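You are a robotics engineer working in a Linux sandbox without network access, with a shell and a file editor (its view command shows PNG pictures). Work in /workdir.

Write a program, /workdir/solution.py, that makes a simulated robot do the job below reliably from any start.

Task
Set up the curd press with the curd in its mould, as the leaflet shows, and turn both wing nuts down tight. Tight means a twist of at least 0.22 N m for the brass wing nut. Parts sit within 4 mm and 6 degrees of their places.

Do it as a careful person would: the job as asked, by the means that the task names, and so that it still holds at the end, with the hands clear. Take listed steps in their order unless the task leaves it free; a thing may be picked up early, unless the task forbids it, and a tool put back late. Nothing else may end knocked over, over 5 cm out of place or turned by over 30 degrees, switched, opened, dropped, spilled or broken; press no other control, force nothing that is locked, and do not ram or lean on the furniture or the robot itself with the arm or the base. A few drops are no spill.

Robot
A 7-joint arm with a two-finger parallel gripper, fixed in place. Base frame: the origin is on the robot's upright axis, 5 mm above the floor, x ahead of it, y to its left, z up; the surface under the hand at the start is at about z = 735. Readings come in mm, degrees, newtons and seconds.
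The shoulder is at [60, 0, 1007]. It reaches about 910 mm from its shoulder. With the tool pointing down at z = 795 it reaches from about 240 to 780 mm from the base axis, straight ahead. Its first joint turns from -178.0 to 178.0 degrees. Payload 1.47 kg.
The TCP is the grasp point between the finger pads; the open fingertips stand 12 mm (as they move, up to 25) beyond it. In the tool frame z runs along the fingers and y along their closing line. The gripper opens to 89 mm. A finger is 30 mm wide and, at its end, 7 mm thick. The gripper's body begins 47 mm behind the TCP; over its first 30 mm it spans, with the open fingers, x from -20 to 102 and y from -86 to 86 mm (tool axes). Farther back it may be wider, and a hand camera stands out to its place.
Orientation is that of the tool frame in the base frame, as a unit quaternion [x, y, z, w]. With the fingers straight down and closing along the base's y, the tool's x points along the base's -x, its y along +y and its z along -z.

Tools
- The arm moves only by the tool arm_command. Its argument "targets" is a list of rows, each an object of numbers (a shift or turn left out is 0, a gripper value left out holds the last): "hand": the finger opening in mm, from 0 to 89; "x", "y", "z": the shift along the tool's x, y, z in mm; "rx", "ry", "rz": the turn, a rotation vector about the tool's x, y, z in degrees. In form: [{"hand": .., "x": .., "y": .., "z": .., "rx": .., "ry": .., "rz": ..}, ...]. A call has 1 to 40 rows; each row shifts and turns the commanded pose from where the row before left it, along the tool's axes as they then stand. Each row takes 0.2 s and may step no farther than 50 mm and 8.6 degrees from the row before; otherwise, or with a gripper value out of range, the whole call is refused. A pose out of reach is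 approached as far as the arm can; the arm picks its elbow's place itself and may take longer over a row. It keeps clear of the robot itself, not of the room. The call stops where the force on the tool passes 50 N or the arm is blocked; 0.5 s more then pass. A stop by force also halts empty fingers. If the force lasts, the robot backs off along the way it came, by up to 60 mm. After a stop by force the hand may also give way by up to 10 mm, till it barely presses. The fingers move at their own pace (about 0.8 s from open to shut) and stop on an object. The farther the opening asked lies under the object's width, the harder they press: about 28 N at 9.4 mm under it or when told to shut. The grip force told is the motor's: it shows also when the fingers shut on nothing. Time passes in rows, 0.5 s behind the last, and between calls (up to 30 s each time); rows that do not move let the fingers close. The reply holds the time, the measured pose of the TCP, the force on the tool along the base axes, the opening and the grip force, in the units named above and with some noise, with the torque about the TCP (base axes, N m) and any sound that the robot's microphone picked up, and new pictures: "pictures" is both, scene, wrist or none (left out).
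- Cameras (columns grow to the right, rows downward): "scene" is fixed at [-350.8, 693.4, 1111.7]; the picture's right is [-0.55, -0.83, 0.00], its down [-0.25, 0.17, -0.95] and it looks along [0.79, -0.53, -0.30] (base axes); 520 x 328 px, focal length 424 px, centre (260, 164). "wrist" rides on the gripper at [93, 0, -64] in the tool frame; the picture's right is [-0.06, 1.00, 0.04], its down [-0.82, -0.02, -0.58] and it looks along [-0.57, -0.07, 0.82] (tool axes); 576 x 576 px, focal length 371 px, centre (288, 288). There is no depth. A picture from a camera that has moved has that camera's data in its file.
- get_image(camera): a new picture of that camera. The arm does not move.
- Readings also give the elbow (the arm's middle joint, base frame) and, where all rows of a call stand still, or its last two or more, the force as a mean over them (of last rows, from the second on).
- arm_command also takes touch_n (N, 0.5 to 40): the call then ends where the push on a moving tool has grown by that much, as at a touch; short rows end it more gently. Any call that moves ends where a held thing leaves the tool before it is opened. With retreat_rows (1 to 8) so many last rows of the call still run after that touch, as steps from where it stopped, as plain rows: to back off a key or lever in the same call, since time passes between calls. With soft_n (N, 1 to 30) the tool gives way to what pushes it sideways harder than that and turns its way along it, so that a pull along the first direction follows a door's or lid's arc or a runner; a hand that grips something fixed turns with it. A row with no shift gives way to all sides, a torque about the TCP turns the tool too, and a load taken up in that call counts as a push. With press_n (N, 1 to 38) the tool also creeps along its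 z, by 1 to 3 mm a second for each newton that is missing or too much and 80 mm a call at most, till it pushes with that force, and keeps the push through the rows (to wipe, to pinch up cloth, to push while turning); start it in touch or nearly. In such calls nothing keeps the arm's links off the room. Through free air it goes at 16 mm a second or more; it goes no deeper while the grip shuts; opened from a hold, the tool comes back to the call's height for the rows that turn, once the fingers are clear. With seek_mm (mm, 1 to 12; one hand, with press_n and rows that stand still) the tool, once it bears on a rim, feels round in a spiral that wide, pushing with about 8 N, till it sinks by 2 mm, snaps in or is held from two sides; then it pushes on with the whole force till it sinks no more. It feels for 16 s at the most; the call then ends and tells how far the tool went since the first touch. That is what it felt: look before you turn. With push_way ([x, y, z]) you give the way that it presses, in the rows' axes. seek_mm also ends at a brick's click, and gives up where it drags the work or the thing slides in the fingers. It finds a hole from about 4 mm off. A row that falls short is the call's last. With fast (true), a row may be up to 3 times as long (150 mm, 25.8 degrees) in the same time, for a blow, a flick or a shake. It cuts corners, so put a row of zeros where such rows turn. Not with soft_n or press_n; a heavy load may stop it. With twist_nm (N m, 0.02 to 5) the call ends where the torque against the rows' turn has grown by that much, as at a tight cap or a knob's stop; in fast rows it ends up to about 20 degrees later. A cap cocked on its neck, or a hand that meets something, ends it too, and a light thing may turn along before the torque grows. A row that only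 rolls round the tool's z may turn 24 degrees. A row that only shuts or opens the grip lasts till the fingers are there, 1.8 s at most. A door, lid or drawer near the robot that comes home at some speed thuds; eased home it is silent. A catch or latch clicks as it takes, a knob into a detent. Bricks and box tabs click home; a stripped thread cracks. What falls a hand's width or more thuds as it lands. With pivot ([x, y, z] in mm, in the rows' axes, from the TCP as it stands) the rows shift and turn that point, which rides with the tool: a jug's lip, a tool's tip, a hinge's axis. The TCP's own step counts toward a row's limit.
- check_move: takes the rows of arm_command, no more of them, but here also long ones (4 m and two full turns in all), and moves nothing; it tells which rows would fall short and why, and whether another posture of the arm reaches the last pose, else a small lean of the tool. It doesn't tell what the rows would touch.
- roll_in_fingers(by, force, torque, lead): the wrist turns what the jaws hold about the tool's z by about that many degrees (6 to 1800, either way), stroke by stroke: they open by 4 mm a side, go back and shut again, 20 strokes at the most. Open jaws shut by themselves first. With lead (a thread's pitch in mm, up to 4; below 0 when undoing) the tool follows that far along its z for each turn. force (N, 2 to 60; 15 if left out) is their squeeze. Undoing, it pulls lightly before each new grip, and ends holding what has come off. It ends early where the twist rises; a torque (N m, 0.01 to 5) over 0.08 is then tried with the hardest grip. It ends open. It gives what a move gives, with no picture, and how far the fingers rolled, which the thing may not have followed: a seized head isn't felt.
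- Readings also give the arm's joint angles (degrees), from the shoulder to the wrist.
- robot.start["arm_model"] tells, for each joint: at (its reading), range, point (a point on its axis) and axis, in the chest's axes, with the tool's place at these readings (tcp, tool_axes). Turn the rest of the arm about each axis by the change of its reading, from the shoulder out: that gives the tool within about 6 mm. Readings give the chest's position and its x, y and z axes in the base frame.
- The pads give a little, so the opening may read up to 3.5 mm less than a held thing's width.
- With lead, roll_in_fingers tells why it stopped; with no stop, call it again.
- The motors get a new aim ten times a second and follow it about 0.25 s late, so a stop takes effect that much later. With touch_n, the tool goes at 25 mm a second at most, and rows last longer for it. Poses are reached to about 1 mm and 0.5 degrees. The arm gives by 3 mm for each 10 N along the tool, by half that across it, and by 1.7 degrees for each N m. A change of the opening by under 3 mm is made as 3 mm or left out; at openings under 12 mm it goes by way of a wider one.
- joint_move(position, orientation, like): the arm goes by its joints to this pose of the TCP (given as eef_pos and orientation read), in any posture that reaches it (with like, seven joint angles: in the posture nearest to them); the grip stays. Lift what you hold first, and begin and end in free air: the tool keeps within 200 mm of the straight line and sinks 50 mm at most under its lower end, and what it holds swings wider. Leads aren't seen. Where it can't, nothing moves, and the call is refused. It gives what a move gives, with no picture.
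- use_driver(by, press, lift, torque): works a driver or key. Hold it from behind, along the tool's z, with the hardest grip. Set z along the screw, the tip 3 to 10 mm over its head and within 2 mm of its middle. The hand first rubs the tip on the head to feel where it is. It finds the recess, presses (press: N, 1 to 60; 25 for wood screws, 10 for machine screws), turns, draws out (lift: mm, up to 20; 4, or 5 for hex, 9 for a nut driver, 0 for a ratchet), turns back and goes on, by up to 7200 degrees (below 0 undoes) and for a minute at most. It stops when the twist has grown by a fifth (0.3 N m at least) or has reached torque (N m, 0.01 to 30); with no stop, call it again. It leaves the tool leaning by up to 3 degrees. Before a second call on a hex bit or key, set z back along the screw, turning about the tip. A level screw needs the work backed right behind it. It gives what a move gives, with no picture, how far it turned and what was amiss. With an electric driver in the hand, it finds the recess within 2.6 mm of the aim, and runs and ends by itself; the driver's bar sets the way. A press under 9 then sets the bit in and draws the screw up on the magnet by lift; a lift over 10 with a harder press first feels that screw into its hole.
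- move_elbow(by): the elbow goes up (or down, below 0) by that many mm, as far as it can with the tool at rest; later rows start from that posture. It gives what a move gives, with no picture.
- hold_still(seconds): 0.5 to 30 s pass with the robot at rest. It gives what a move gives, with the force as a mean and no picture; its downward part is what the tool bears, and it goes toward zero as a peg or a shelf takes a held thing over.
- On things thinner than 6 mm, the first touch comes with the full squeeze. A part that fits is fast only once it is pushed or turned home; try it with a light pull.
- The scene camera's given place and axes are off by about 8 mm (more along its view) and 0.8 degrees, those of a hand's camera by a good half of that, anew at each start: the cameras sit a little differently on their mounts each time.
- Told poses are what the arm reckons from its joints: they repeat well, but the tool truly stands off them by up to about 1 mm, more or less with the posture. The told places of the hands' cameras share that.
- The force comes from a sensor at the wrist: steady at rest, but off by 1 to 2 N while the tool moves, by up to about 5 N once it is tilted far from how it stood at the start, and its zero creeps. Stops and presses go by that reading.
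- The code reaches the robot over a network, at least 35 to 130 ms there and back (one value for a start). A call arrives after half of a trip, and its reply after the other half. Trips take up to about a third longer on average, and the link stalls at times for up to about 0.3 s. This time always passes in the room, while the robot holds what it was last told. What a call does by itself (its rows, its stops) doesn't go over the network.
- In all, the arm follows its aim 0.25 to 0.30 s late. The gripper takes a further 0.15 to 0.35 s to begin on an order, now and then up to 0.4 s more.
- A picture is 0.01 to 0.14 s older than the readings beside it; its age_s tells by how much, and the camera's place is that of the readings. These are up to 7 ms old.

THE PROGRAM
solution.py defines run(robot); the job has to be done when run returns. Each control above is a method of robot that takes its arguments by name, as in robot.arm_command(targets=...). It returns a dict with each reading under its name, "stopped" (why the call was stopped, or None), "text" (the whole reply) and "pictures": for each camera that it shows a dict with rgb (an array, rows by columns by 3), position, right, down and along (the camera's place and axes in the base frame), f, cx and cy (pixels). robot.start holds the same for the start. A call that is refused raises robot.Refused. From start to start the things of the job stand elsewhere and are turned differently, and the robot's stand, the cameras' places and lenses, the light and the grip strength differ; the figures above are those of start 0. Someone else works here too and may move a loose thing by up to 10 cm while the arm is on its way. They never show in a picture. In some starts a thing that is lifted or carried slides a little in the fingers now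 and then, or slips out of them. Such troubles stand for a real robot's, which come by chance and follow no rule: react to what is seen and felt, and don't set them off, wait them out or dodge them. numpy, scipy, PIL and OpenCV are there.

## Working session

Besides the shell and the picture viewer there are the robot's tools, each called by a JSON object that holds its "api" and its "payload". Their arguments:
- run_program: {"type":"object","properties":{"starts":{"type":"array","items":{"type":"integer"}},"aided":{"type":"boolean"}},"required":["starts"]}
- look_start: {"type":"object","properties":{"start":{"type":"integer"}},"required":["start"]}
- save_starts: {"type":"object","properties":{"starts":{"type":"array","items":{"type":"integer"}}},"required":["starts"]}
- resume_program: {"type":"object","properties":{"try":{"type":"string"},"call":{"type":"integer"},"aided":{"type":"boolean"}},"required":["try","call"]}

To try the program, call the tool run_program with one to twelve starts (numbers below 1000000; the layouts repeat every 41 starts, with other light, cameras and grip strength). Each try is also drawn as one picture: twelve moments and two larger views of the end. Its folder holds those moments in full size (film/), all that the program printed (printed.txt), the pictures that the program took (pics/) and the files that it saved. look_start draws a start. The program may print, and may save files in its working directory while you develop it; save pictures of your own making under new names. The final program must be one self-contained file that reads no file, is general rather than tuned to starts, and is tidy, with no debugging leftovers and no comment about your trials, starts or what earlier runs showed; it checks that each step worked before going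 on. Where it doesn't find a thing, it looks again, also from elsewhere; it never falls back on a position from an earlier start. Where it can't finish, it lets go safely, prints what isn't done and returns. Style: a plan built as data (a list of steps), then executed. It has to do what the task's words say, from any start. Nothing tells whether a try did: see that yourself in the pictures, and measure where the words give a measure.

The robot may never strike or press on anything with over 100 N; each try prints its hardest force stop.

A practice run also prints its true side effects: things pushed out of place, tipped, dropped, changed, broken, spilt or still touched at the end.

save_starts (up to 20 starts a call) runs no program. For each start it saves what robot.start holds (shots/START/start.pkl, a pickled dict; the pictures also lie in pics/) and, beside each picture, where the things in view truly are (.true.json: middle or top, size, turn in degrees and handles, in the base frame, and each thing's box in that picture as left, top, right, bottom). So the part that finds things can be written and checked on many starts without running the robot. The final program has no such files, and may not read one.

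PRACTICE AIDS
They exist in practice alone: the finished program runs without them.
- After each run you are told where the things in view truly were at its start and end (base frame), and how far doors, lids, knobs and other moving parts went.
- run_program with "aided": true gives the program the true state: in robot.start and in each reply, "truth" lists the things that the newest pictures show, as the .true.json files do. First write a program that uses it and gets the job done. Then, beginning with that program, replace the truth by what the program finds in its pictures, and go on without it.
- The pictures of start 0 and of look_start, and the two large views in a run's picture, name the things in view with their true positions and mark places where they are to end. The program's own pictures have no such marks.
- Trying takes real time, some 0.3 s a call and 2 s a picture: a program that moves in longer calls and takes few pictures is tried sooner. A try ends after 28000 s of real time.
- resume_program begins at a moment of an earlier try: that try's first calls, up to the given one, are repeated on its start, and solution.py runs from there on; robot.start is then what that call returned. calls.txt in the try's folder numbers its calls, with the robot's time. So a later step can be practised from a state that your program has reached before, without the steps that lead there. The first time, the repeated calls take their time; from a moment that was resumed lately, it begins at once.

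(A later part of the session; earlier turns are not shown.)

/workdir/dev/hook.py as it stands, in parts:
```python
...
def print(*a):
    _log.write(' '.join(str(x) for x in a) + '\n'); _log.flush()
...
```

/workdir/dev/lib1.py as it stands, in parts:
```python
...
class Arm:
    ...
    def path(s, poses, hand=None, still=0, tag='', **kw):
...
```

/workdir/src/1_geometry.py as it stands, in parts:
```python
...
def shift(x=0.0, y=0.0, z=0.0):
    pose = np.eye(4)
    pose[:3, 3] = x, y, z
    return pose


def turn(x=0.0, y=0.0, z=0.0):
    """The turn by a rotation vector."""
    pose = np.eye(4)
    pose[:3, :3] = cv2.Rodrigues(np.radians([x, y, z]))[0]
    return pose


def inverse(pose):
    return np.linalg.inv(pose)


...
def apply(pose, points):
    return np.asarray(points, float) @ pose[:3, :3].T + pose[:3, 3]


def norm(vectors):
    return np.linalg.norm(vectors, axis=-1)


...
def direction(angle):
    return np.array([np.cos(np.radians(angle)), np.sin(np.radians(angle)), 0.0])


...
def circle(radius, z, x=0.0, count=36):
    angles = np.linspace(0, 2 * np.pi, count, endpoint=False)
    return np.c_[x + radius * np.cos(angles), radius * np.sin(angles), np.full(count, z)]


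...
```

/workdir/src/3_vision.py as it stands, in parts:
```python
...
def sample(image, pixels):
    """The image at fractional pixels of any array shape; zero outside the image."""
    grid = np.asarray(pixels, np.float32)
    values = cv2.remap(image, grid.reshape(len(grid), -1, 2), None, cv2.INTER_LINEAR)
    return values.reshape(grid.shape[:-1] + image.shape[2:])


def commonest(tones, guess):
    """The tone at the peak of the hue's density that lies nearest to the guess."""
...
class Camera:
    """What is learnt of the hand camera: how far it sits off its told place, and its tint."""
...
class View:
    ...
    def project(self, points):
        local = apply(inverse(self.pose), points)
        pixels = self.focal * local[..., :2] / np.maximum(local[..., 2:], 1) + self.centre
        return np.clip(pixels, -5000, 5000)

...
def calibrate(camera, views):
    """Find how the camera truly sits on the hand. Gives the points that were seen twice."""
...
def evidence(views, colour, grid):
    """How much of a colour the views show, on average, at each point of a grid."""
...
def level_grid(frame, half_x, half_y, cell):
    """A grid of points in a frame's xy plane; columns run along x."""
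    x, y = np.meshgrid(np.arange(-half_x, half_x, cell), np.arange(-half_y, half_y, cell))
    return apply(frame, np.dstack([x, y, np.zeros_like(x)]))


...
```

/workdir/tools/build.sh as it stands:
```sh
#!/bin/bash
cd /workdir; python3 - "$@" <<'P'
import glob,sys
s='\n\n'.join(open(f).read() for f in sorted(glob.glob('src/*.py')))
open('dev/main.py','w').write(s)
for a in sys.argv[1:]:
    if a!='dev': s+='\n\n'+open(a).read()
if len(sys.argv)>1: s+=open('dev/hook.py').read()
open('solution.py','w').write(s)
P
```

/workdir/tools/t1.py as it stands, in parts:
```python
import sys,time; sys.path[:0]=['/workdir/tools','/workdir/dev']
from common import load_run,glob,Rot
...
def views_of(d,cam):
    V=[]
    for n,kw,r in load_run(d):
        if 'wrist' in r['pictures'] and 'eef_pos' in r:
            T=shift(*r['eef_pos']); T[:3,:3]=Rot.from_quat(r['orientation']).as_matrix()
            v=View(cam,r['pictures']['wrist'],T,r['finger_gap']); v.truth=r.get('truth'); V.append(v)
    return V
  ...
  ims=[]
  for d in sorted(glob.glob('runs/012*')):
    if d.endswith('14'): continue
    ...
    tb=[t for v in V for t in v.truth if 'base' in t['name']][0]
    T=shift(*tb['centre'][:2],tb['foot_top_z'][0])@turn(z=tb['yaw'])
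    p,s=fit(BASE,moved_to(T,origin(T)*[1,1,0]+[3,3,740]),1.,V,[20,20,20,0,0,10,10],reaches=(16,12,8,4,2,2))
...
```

View /workdir/pics/a.jpg

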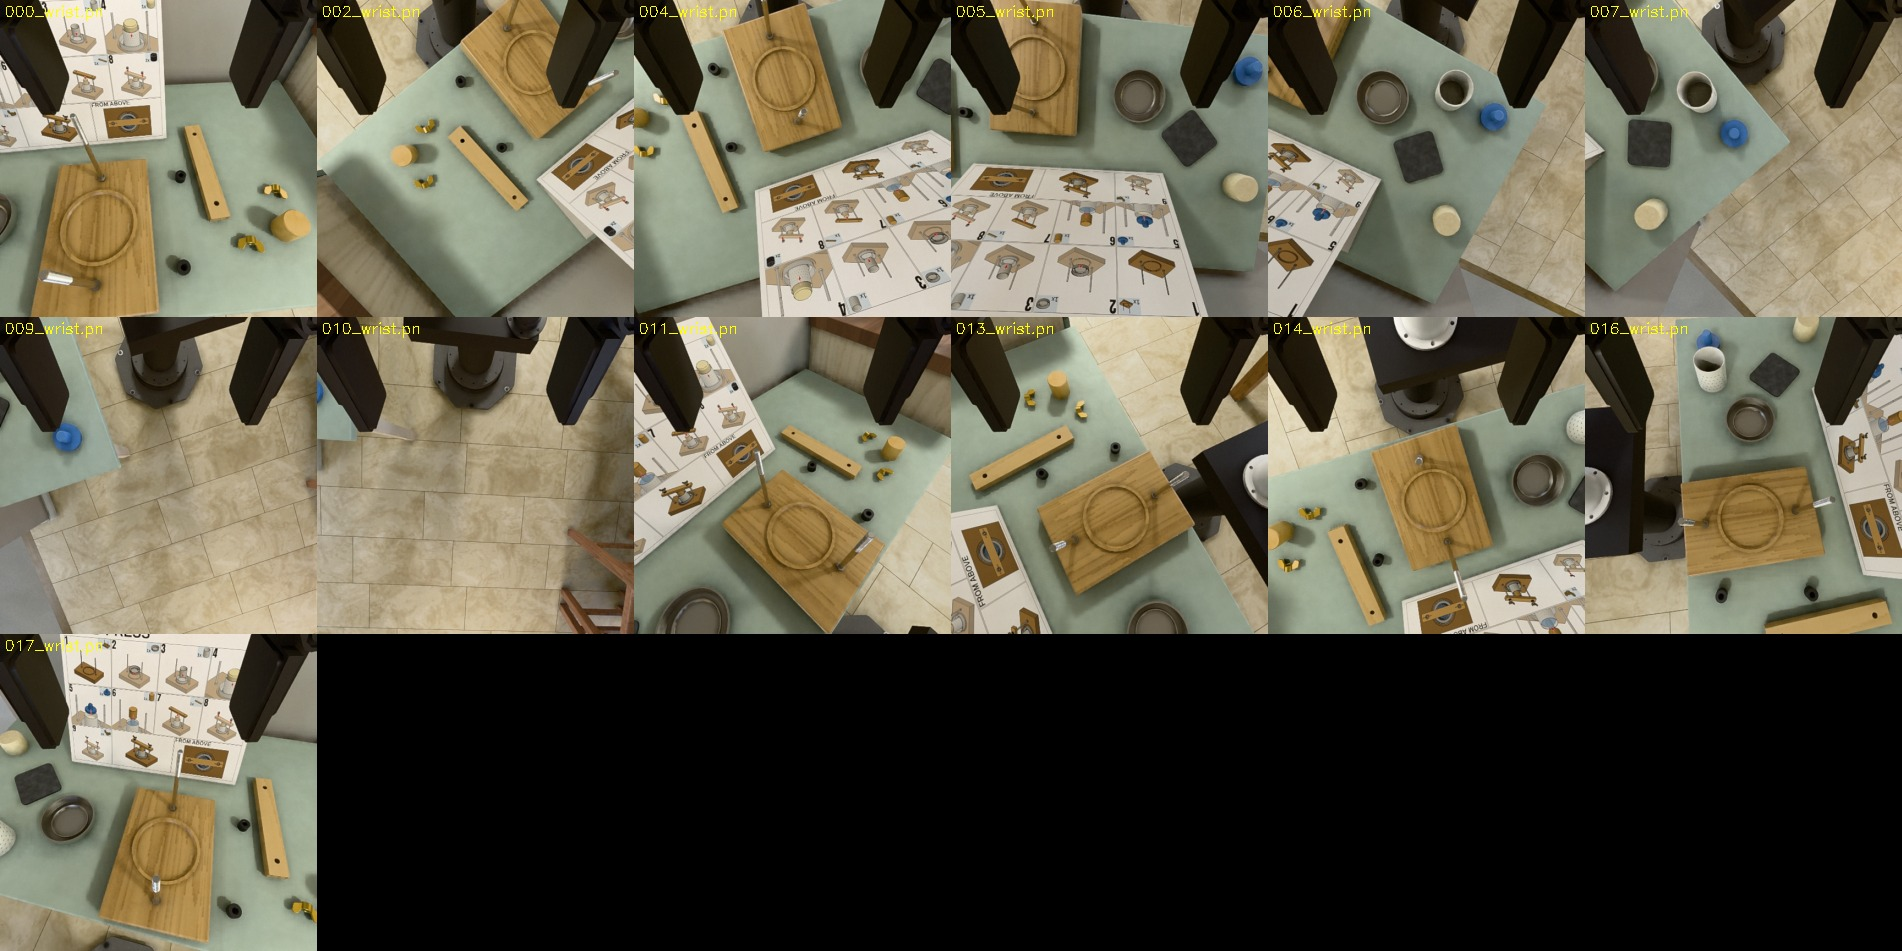

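View /workdir/pics/lay0.png

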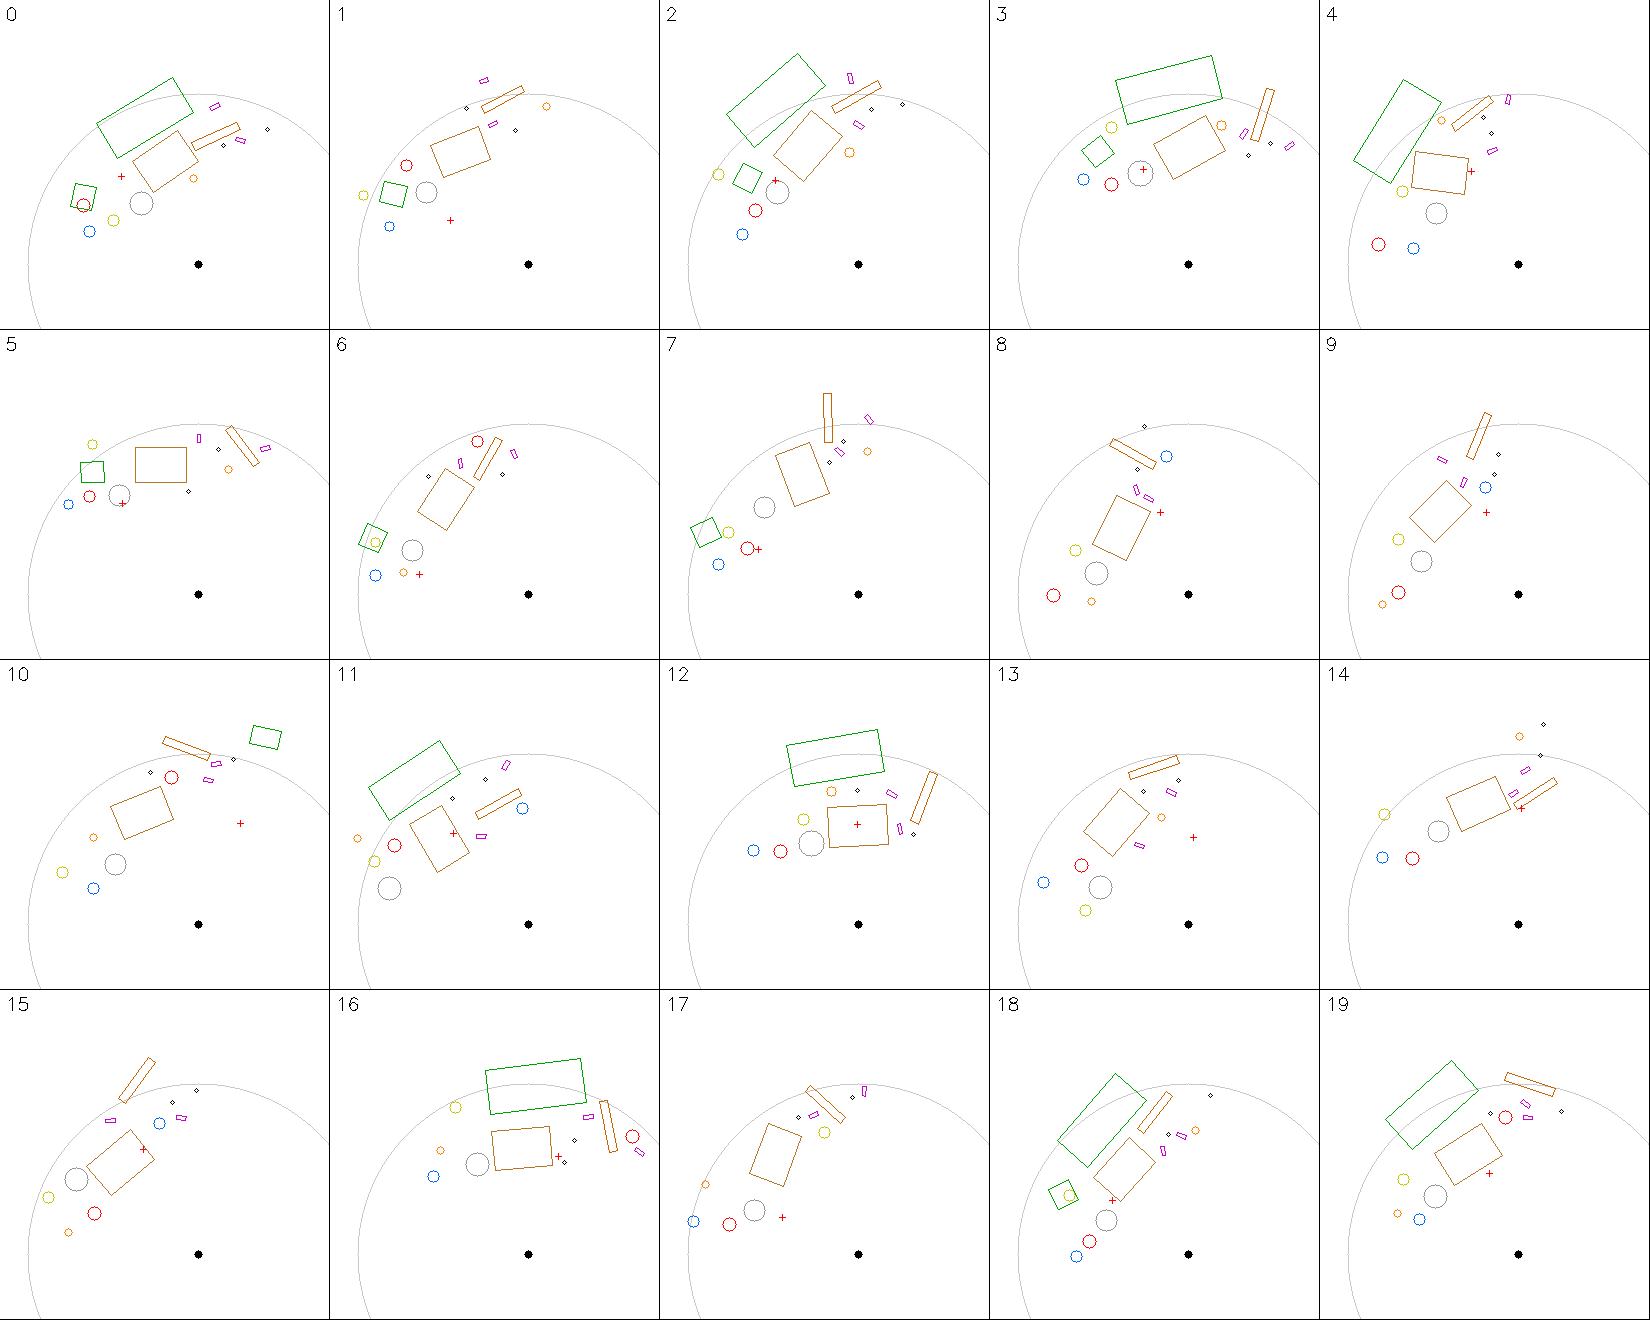

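View /workdir/pics/lay1.png

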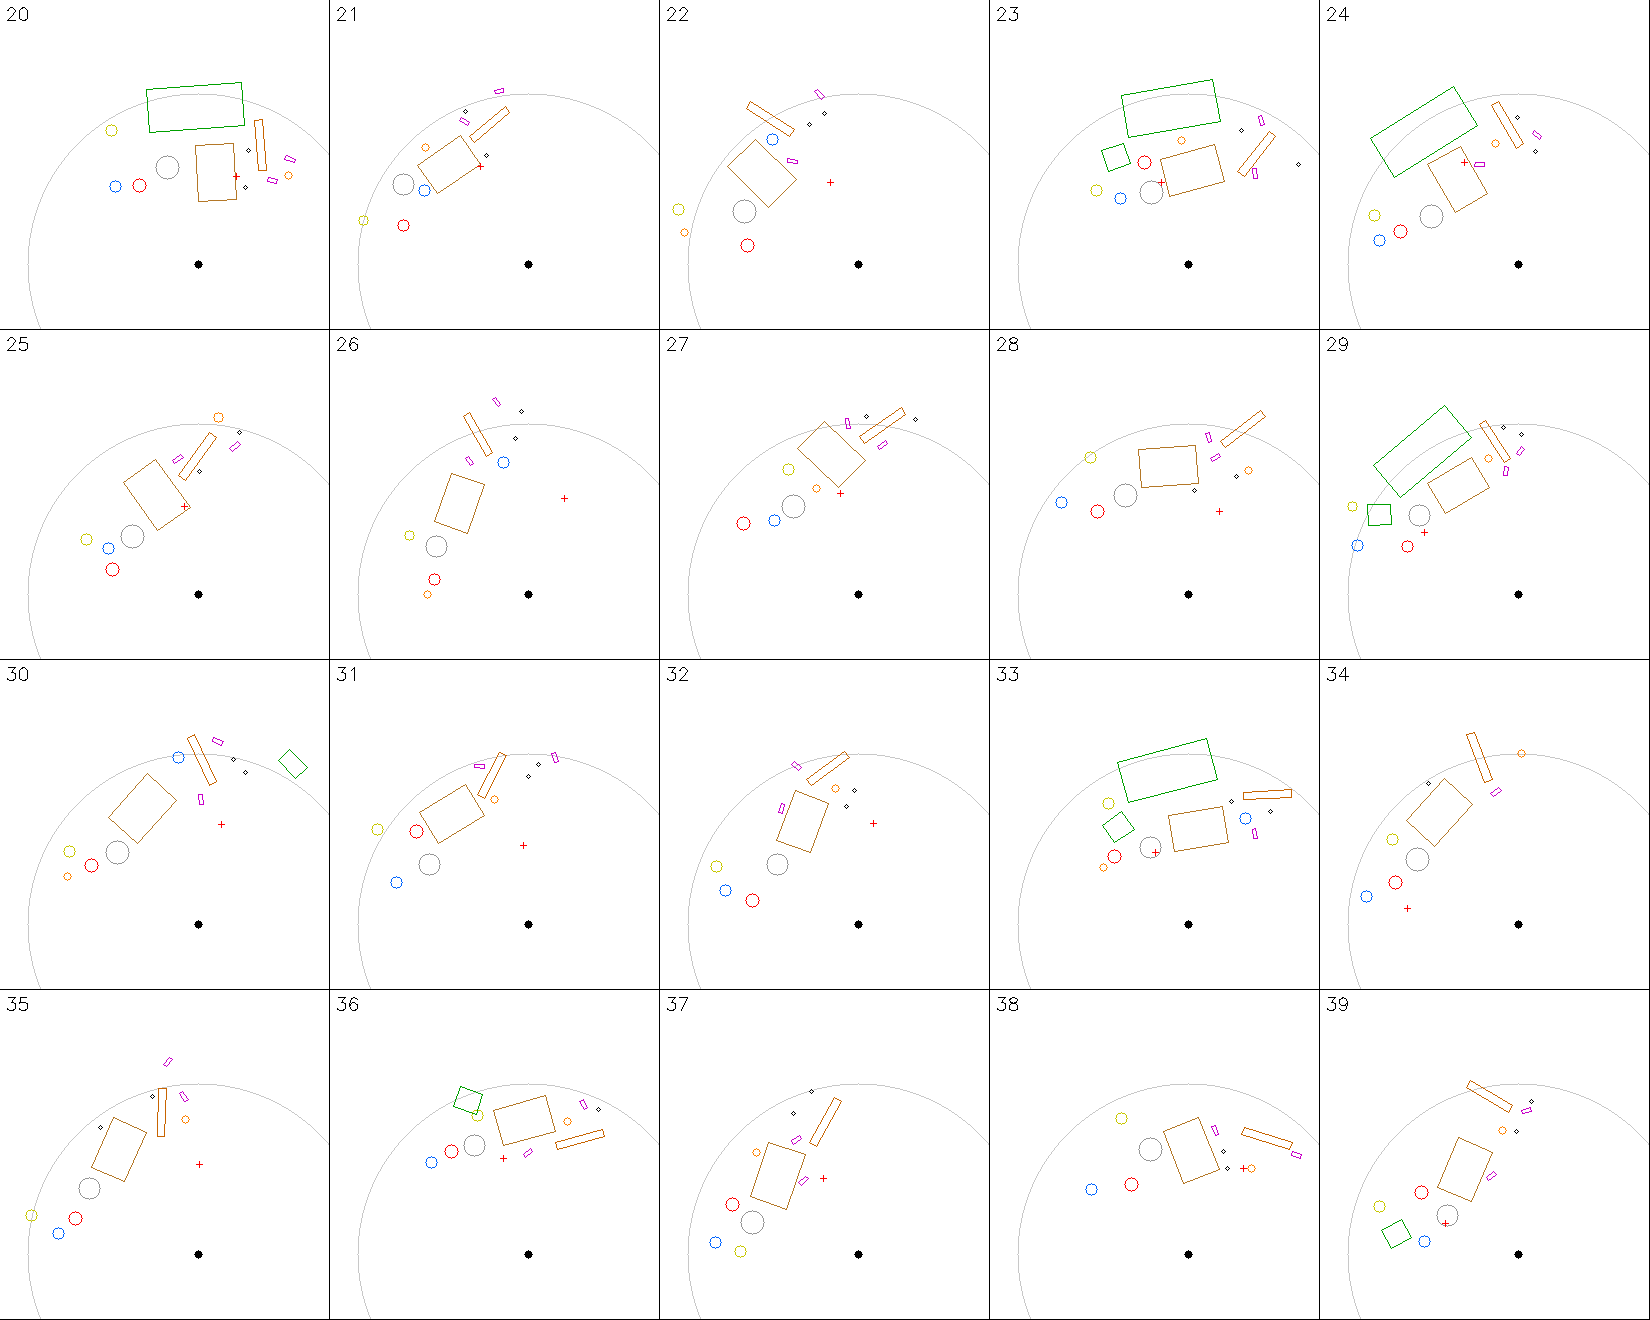

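```bash
cd /workdir
bash tools/build.sh; cat > tools/t2.py <<'E'
import sys,time,pickle; sys.path[:0]=['/workdir/tools','/workdir/dev']
from t1 import *
ims=[];C={}
for d in sorted(glob.glob('runs/012*')):
    if d.endswith('14'): continue
    cam=Camera(); V=views_of(d,cam); P=calibrate(cam,V)
    tb=[t for v in V for t in v.truth if 'base' in t['name']][0]
    g=level_grid(shift(400,150,tb['foot_top_z'][0]),850,950,5); r=norm(g[...,:2])
    tones=np.vstack([sample(v.tones,v.project(g))[(sample(v.clear,v.project(g))>.99)&(r>400)&(r<800)] for v in V])
    tones=tones[tones[:,2]>4.2]; gr=tones[:,0]+.3*tones[:,1]
    cam.table_tone=commonest(tones,np.median(tones[gr<np.percentile(gr,20)],axis=0))
    C[d]=(cam.correction,cam.table_tone,P)
    e=evidence(V,'table',g); m=cv2.morphologyEx(np.uint8(e>.4),cv2.MORPH_OPEN,np.ones((5,5)))
    n,lab=cv2.connectedComponents(m); k=np.bincount(lab[(r<800)&(lab>0)]).argmax()
    (cx,cy),(w,h),a=cv2.minAreaRect(np.float32(g[lab==k][:,:2]))
    if w>h: w,h,a=h,w,a-90
    if direction(a)[:2]@[cx,cy]<0:a+=180
    print(d[-7:],int(w),int(h),int(a))
    F=shift(cx,cy,tb['foot_top_z'][0])@turn(z=a-90); g=level_grid(F,760,460,3.3)[::-1]
    S=np.array([np.where(sample(v.clear,v.project(g))[...,None]>.99,sample(v.rgb,v.project(g)),np.nan) for v in V])
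    im=np.nan_to_num(np.nanmedian(S,0)).astype(np.uint8)[...,::-1].copy()
    px=lambda x,y:(int((x+760)/3.3),int((460-y)/3.3))
    cv2.rectangle(im,px(-h/2,w/2),px(h/2,-w/2),(0,0,255))
    for q in apply(inverse(F),P[P[:,2]>770]): cv2.circle(im,px(*q[:2]),0,(255,int(np.clip(q[2],0,255)),0))
    cv2.putText(im,d[14:],(5,15),0,.5,(0,255,255)); ims.append(im)
pickle.dump(C,open('dev/cal.pkl','wb'))
ims.append(ims[0]*0); cv2.imwrite('pics/a.jpg',np.vstack([np.hstack(ims[i:i+4]) for i in (0,4,8)]))
E
python3 -W ignore tools/t2.py; grep -o '\[[-0-9]*, [-0-9]*, [-0-9]*, [-0-9]*, [-0-9]*, [-0-9]*, [-0-9]*\]' runs/008_start0/log.txt runs/010_start0/log.txt -h | awk 'NR%7==0' | tr '\n' ' '
```

```text
_start1 562 1057 36
start11 558 1061 31
start16 560 1059 6
_start2 572 1060 40
start20 557 1056 1
start22 1025 1325 83
start23 557 756 13
_start4 470 563 147
_start6 560 1056 50
_start7 562 1059 40
_start8 562 1059 57
[17, -14, 45, 172, 43, 12, 60] [-9, -17, 31, 152, 13, 33, 87] [32, 36, 41, 104, -30, 50, 28] [-5, -3, 25, 130, 1, 52, 28] [22, 14, 45, 140, -19, 30, 24] [22, 14, 45, 140, -20, 30, 24] [-5, -1, 24, 131, 0, 49, 29] [35, 24, 46, 119, -24, 45, 36] [-1, -2, 21, 131, 1, 50, 29] [-21, -14, 26, 155, 10, 37, 115] [0, -4, 19, 129, 1, 54, 28] [116, -53, -137, 145, 5, -63, -39] [145, -64, -148, 51, -25, 103, 8] [120, -38, -137, 110, -36, 45, 20] [93, -17, -74, 109, -17, 75, -49] 
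```

View /workdir/pics/a.jpg

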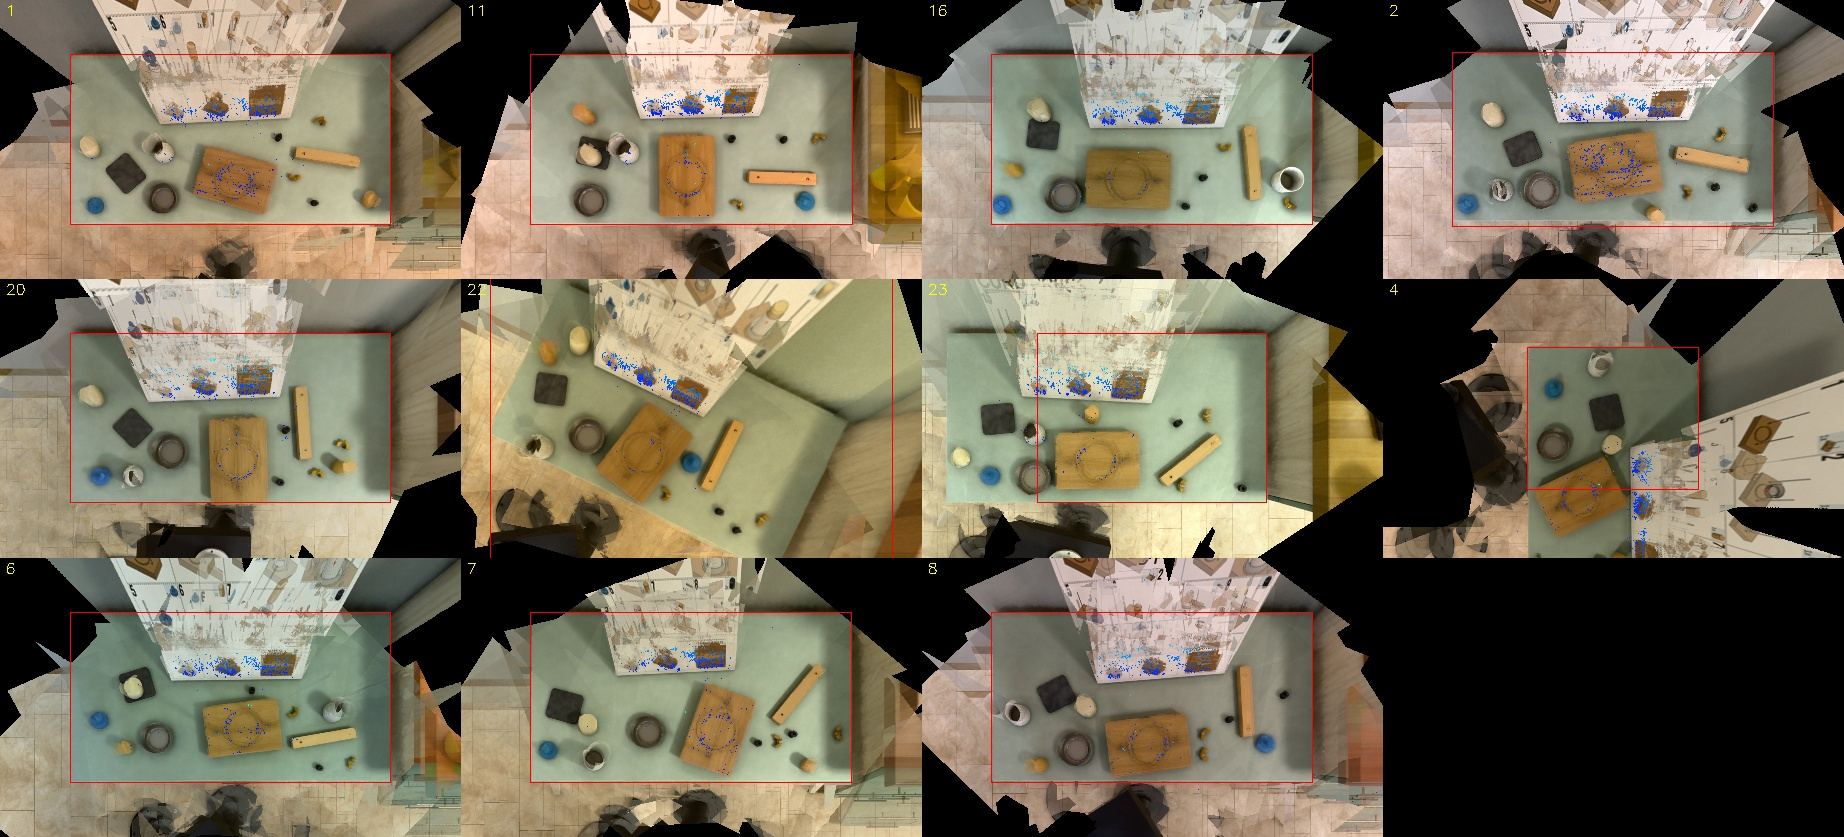

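```bash
cd /workdir && python3 - <<'E'
import sys; sys.path.insert(0,'tools')
import pickle
for d in ('runs/012_start1','runs/012_start7'):
    fh=open(d+'/rec.pkl','rb'); o=[]
    while True:
        try: n,kw,r=pickle.load(fh)
        except EOFError: break
        o.append(' '.join(str(int(j)) for j in r['joint angles']))
    print(' | '.join(o))
E
grep -v TRUE runs/010_start0/log.txt | sed -E 's/.*\] (\[[-0-9., ]*\]) F .* (\[[-0-9, ]*\]) t ([0-9.]*).*/\1 \2 \3/' | head -24;  grep -v TRUE runs/008_start0/log.txt | sed -E 's/.*\] (\[[-0-9., ]*\]) F .* (\[[-0-9, ]*\]) t ([0-9.]*).*/\1 \2 \3/' | head -16; cat runs/011_start0/printed.txt | tail -5 | cut -c1-600
```

```text
66 -19 1 115 0 83 -112 | 66 -18 1 112 0 86 -112 | -12 -34 -16 138 -18 37 11 | -15 -35 -17 139 -19 35 13 | 0 -33 -11 138 -13 35 10 | 15 -33 -5 139 -6 34 4 | 31 -33 0 139 0 33 0 | 46 -33 6 139 6 34 -5 | 60 -34 12 139 13 34 -10 | 76 -35 17 139 19 35 -14 | 52 11 -16 80 3 89 -148 | 42 19 -28 73 29 92 -98 | 36 -39 -4 149 -2 30 -1 | 24 8 26 86 -23 88 97 | 17 5 18 88 -2 87 151
72 -1 0 103 0 78 -107 | 71 0 1 94 0 86 -107 | 0 -35 -23 136 -25 40 13 | -6 -36 -23 138 -27 38 19 | 7 -34 -17 138 -20 35 14 | 23 -34 -12 139 -13 35 10 | 38 -33 -6 139 -7 34 5 | 53 -33 0 139 0 34 0 | 68 -33 5 139 7 34 -5 | 83 -34 11 139 12 34 -9 | 57 11 -29 81 6 88 -149 | 44 22 -41 72 33 94 -101 | 37 -39 -12 148 -12 30 5 | 29 8 13 85 -22 88 96 | 22 5 5 87 0 87 150
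[561.7, -191.2, 1028.1] [18, -12, -35, 147, 16, -14, -21] 220.2
[545.3, -187.0, 811.7] [112, -45, -132, 148, 8, -58, -37] 222.4
[544.0, -186.5, 772.1] [116, -53, -137, 145, 5, -63, -39] 223.5
[544.4, -186.9, 771.7] [116, -53, -137, 145, 5, -63, -39] 224.3
[543.6, -186.4, 759.2] [116, -56, -138, 144, 3, -64, -39] 228.0
[543.5, -186.6, 761.5] [116, -55, -138, 144, 3, -63, -39] 228.8
[544.8, -186.6, 762.3] [116, -55, -138, 144, 4, -64, -40] 229.7
hand 0 [544.7, -186.6, 762.3] F [-0.4, -0.5, 0.3] T [0.06, -0.01, 0.07] gap 43.3 27.8  [116, -55, -138, 144, 4, -64, -40] t 231.5 {'mean force': [-0.43, -0.39, 0.34]}
[544.3, -186.6, 802.6] [113, -47, -133, 147, 9, -59, -38] 232.3
[579.6, -196.9, 796.3] [145, -64, -148, 51, -25, 103, 8] 236.2
[580.3, -197.3, 764.4] [144, -68, -144, 51, -29, 101, 9] 240.4
hand 56 [580.3, -197.3, 764.4] F [-0.4, -0.4, 0.8] T [0.04, -0.11, -0.06] gap 56.5 0.0  [144, -68, -144, 51, -29, 101, 9] t 242.2 {'mean force': [-0.47, -0.3, 0.94]}
[580.2, -197.7, 804.2] [143, -65, -143, 50, -29, 105, 9] 243.1
[562.4, -191.2, 805.7] [117, -34, -133, 110, -33, 49, 18] 244.7
[562.1, -192.0, 769.3] [119, -38, -137, 110, -36, 45, 20] 246.4
[562.3, -192.4, 768.4] [120, -38, -137, 110, -36, 45, 20] 248.0
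hand 0 [561.9, -193.0, 768.6] F [0.1, -0.3, 0.5] T [0.04, 0.02, 0.0] gap 43.3 27.6  [120, -38, -137, 110, -36, 45, 20] t 249.6 {'mean force': [-0.06, -0.28, 0.52]}
hand 56 [561.9, -193.0, 768.5] F [0.0, -0.2, 0.5] T [0.04, 0.01, 0.0] gap 56.1 0.1  [120, -38, -137, 110, -36, 45, 20] t 251.5 {'mean force': [0.0, -0.27, 0.51]}
[561.7, -191.7, 764.3] [109, -48, -123, 109, -51, 52, -60] 254.5
[561.9, -191.4, 765.4] [109, -48, -123, 108, -51, 53, -61] 255.3
hand 25 [561.9, -191.4, 765.4] F [0.0, -0.4, 0.8] T [0.06, -0.01, 0.0] gap 25.2 0.0  [109, -48, -123, 108, -51, 53, -61] t 257.2 {'mean force': [0.08, -0.41, 0.68]}
hand 0 [561.9, -191.4, 765.4] F [0.0, -0.3, 0.7] T [0.05, 0.01, 0.0] gap 16.8 27.7  [109, -48, -123, 108, -51, 53, -61] t 258.8 {'mean force': [-0.01, -0.37, 0.65]}
[562.1, -191.9, 1029.9] [100, -30, -103, 90, -30, 83, -73] 261.7
[513.4, 77.4, 1030.3] [93, -17, -74, 109, -17, 75, -49] 264.7
[396.0, 347.8, 1029.8] [43, 0, 3, 105, 0, 73, -134] 0.8
[238.5, 213.1, 1029.7] [15, -54, 23, 146, 22, 77, 67] 7.6
[237.3, 212.2, 828.1] [20, -36, 39, 171, 39, 35, 63] 9.5
[238.8, 212.4, 813.7] [19, -31, 41, 172, 40, 30, 62] 10.3
[237.8, 212.4, 768.6] [18, -14, 45, 172, 43, 12, 60] 11.4
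[238.9, 212.4, 768.6] [17, -14, 45, 172, 43, 11, 60] 12.2
hand 0 [239.0, 212.5, 768.7] F [1.0, -0.2, 0.9] T [0.03, 0.16, -0.01] gap 5.2 27.7  [17, -14, 45, 172, 43, 12, 60] t 14.0 {'mean force': [0.94, -0.21, 0.78]}
[237.0, 211.5, 1028.9] [15, -54, 23, 147, 22, 77, 67] 16.1
[412.5, 135.7, 1032.4] [-8, -30, 24, 134, 13, 65, 85] 18.1
[411.4, 134.4, 823.1] [-12, -8, 35, 155, 8, 23, 91] 19.9
[410.3, 134.2, 823.1] [-11, -8, 34, 155, 9, 23, 90] 20.8
[411.5, 134.9, 808.7] [-13, -5, 35, 155, 5, 20, 93] 23.4
hand 14 [411.5, 134.9, 808.7] F [0.6, -0.1, 0.3] T [0.02, 0.09, 0.0] gap 14.1 0.0  [-13, -5, 35, 155, 5, 20, 93] t 25.0 {'mean force': [0.48, 0.08, 0.32]}
[411.2, 134.4, 868.9] [-9, -17, 31, 152, 13, 33, 87] 26.2
[411.0, 134.1, 1030.2] [-8, -30, 24, 134, 13, 65, 85] 27.8
[264.2, 520.6, 1028.8] [29, 22, 49, 86, -17, 79, 19] 33.1
```

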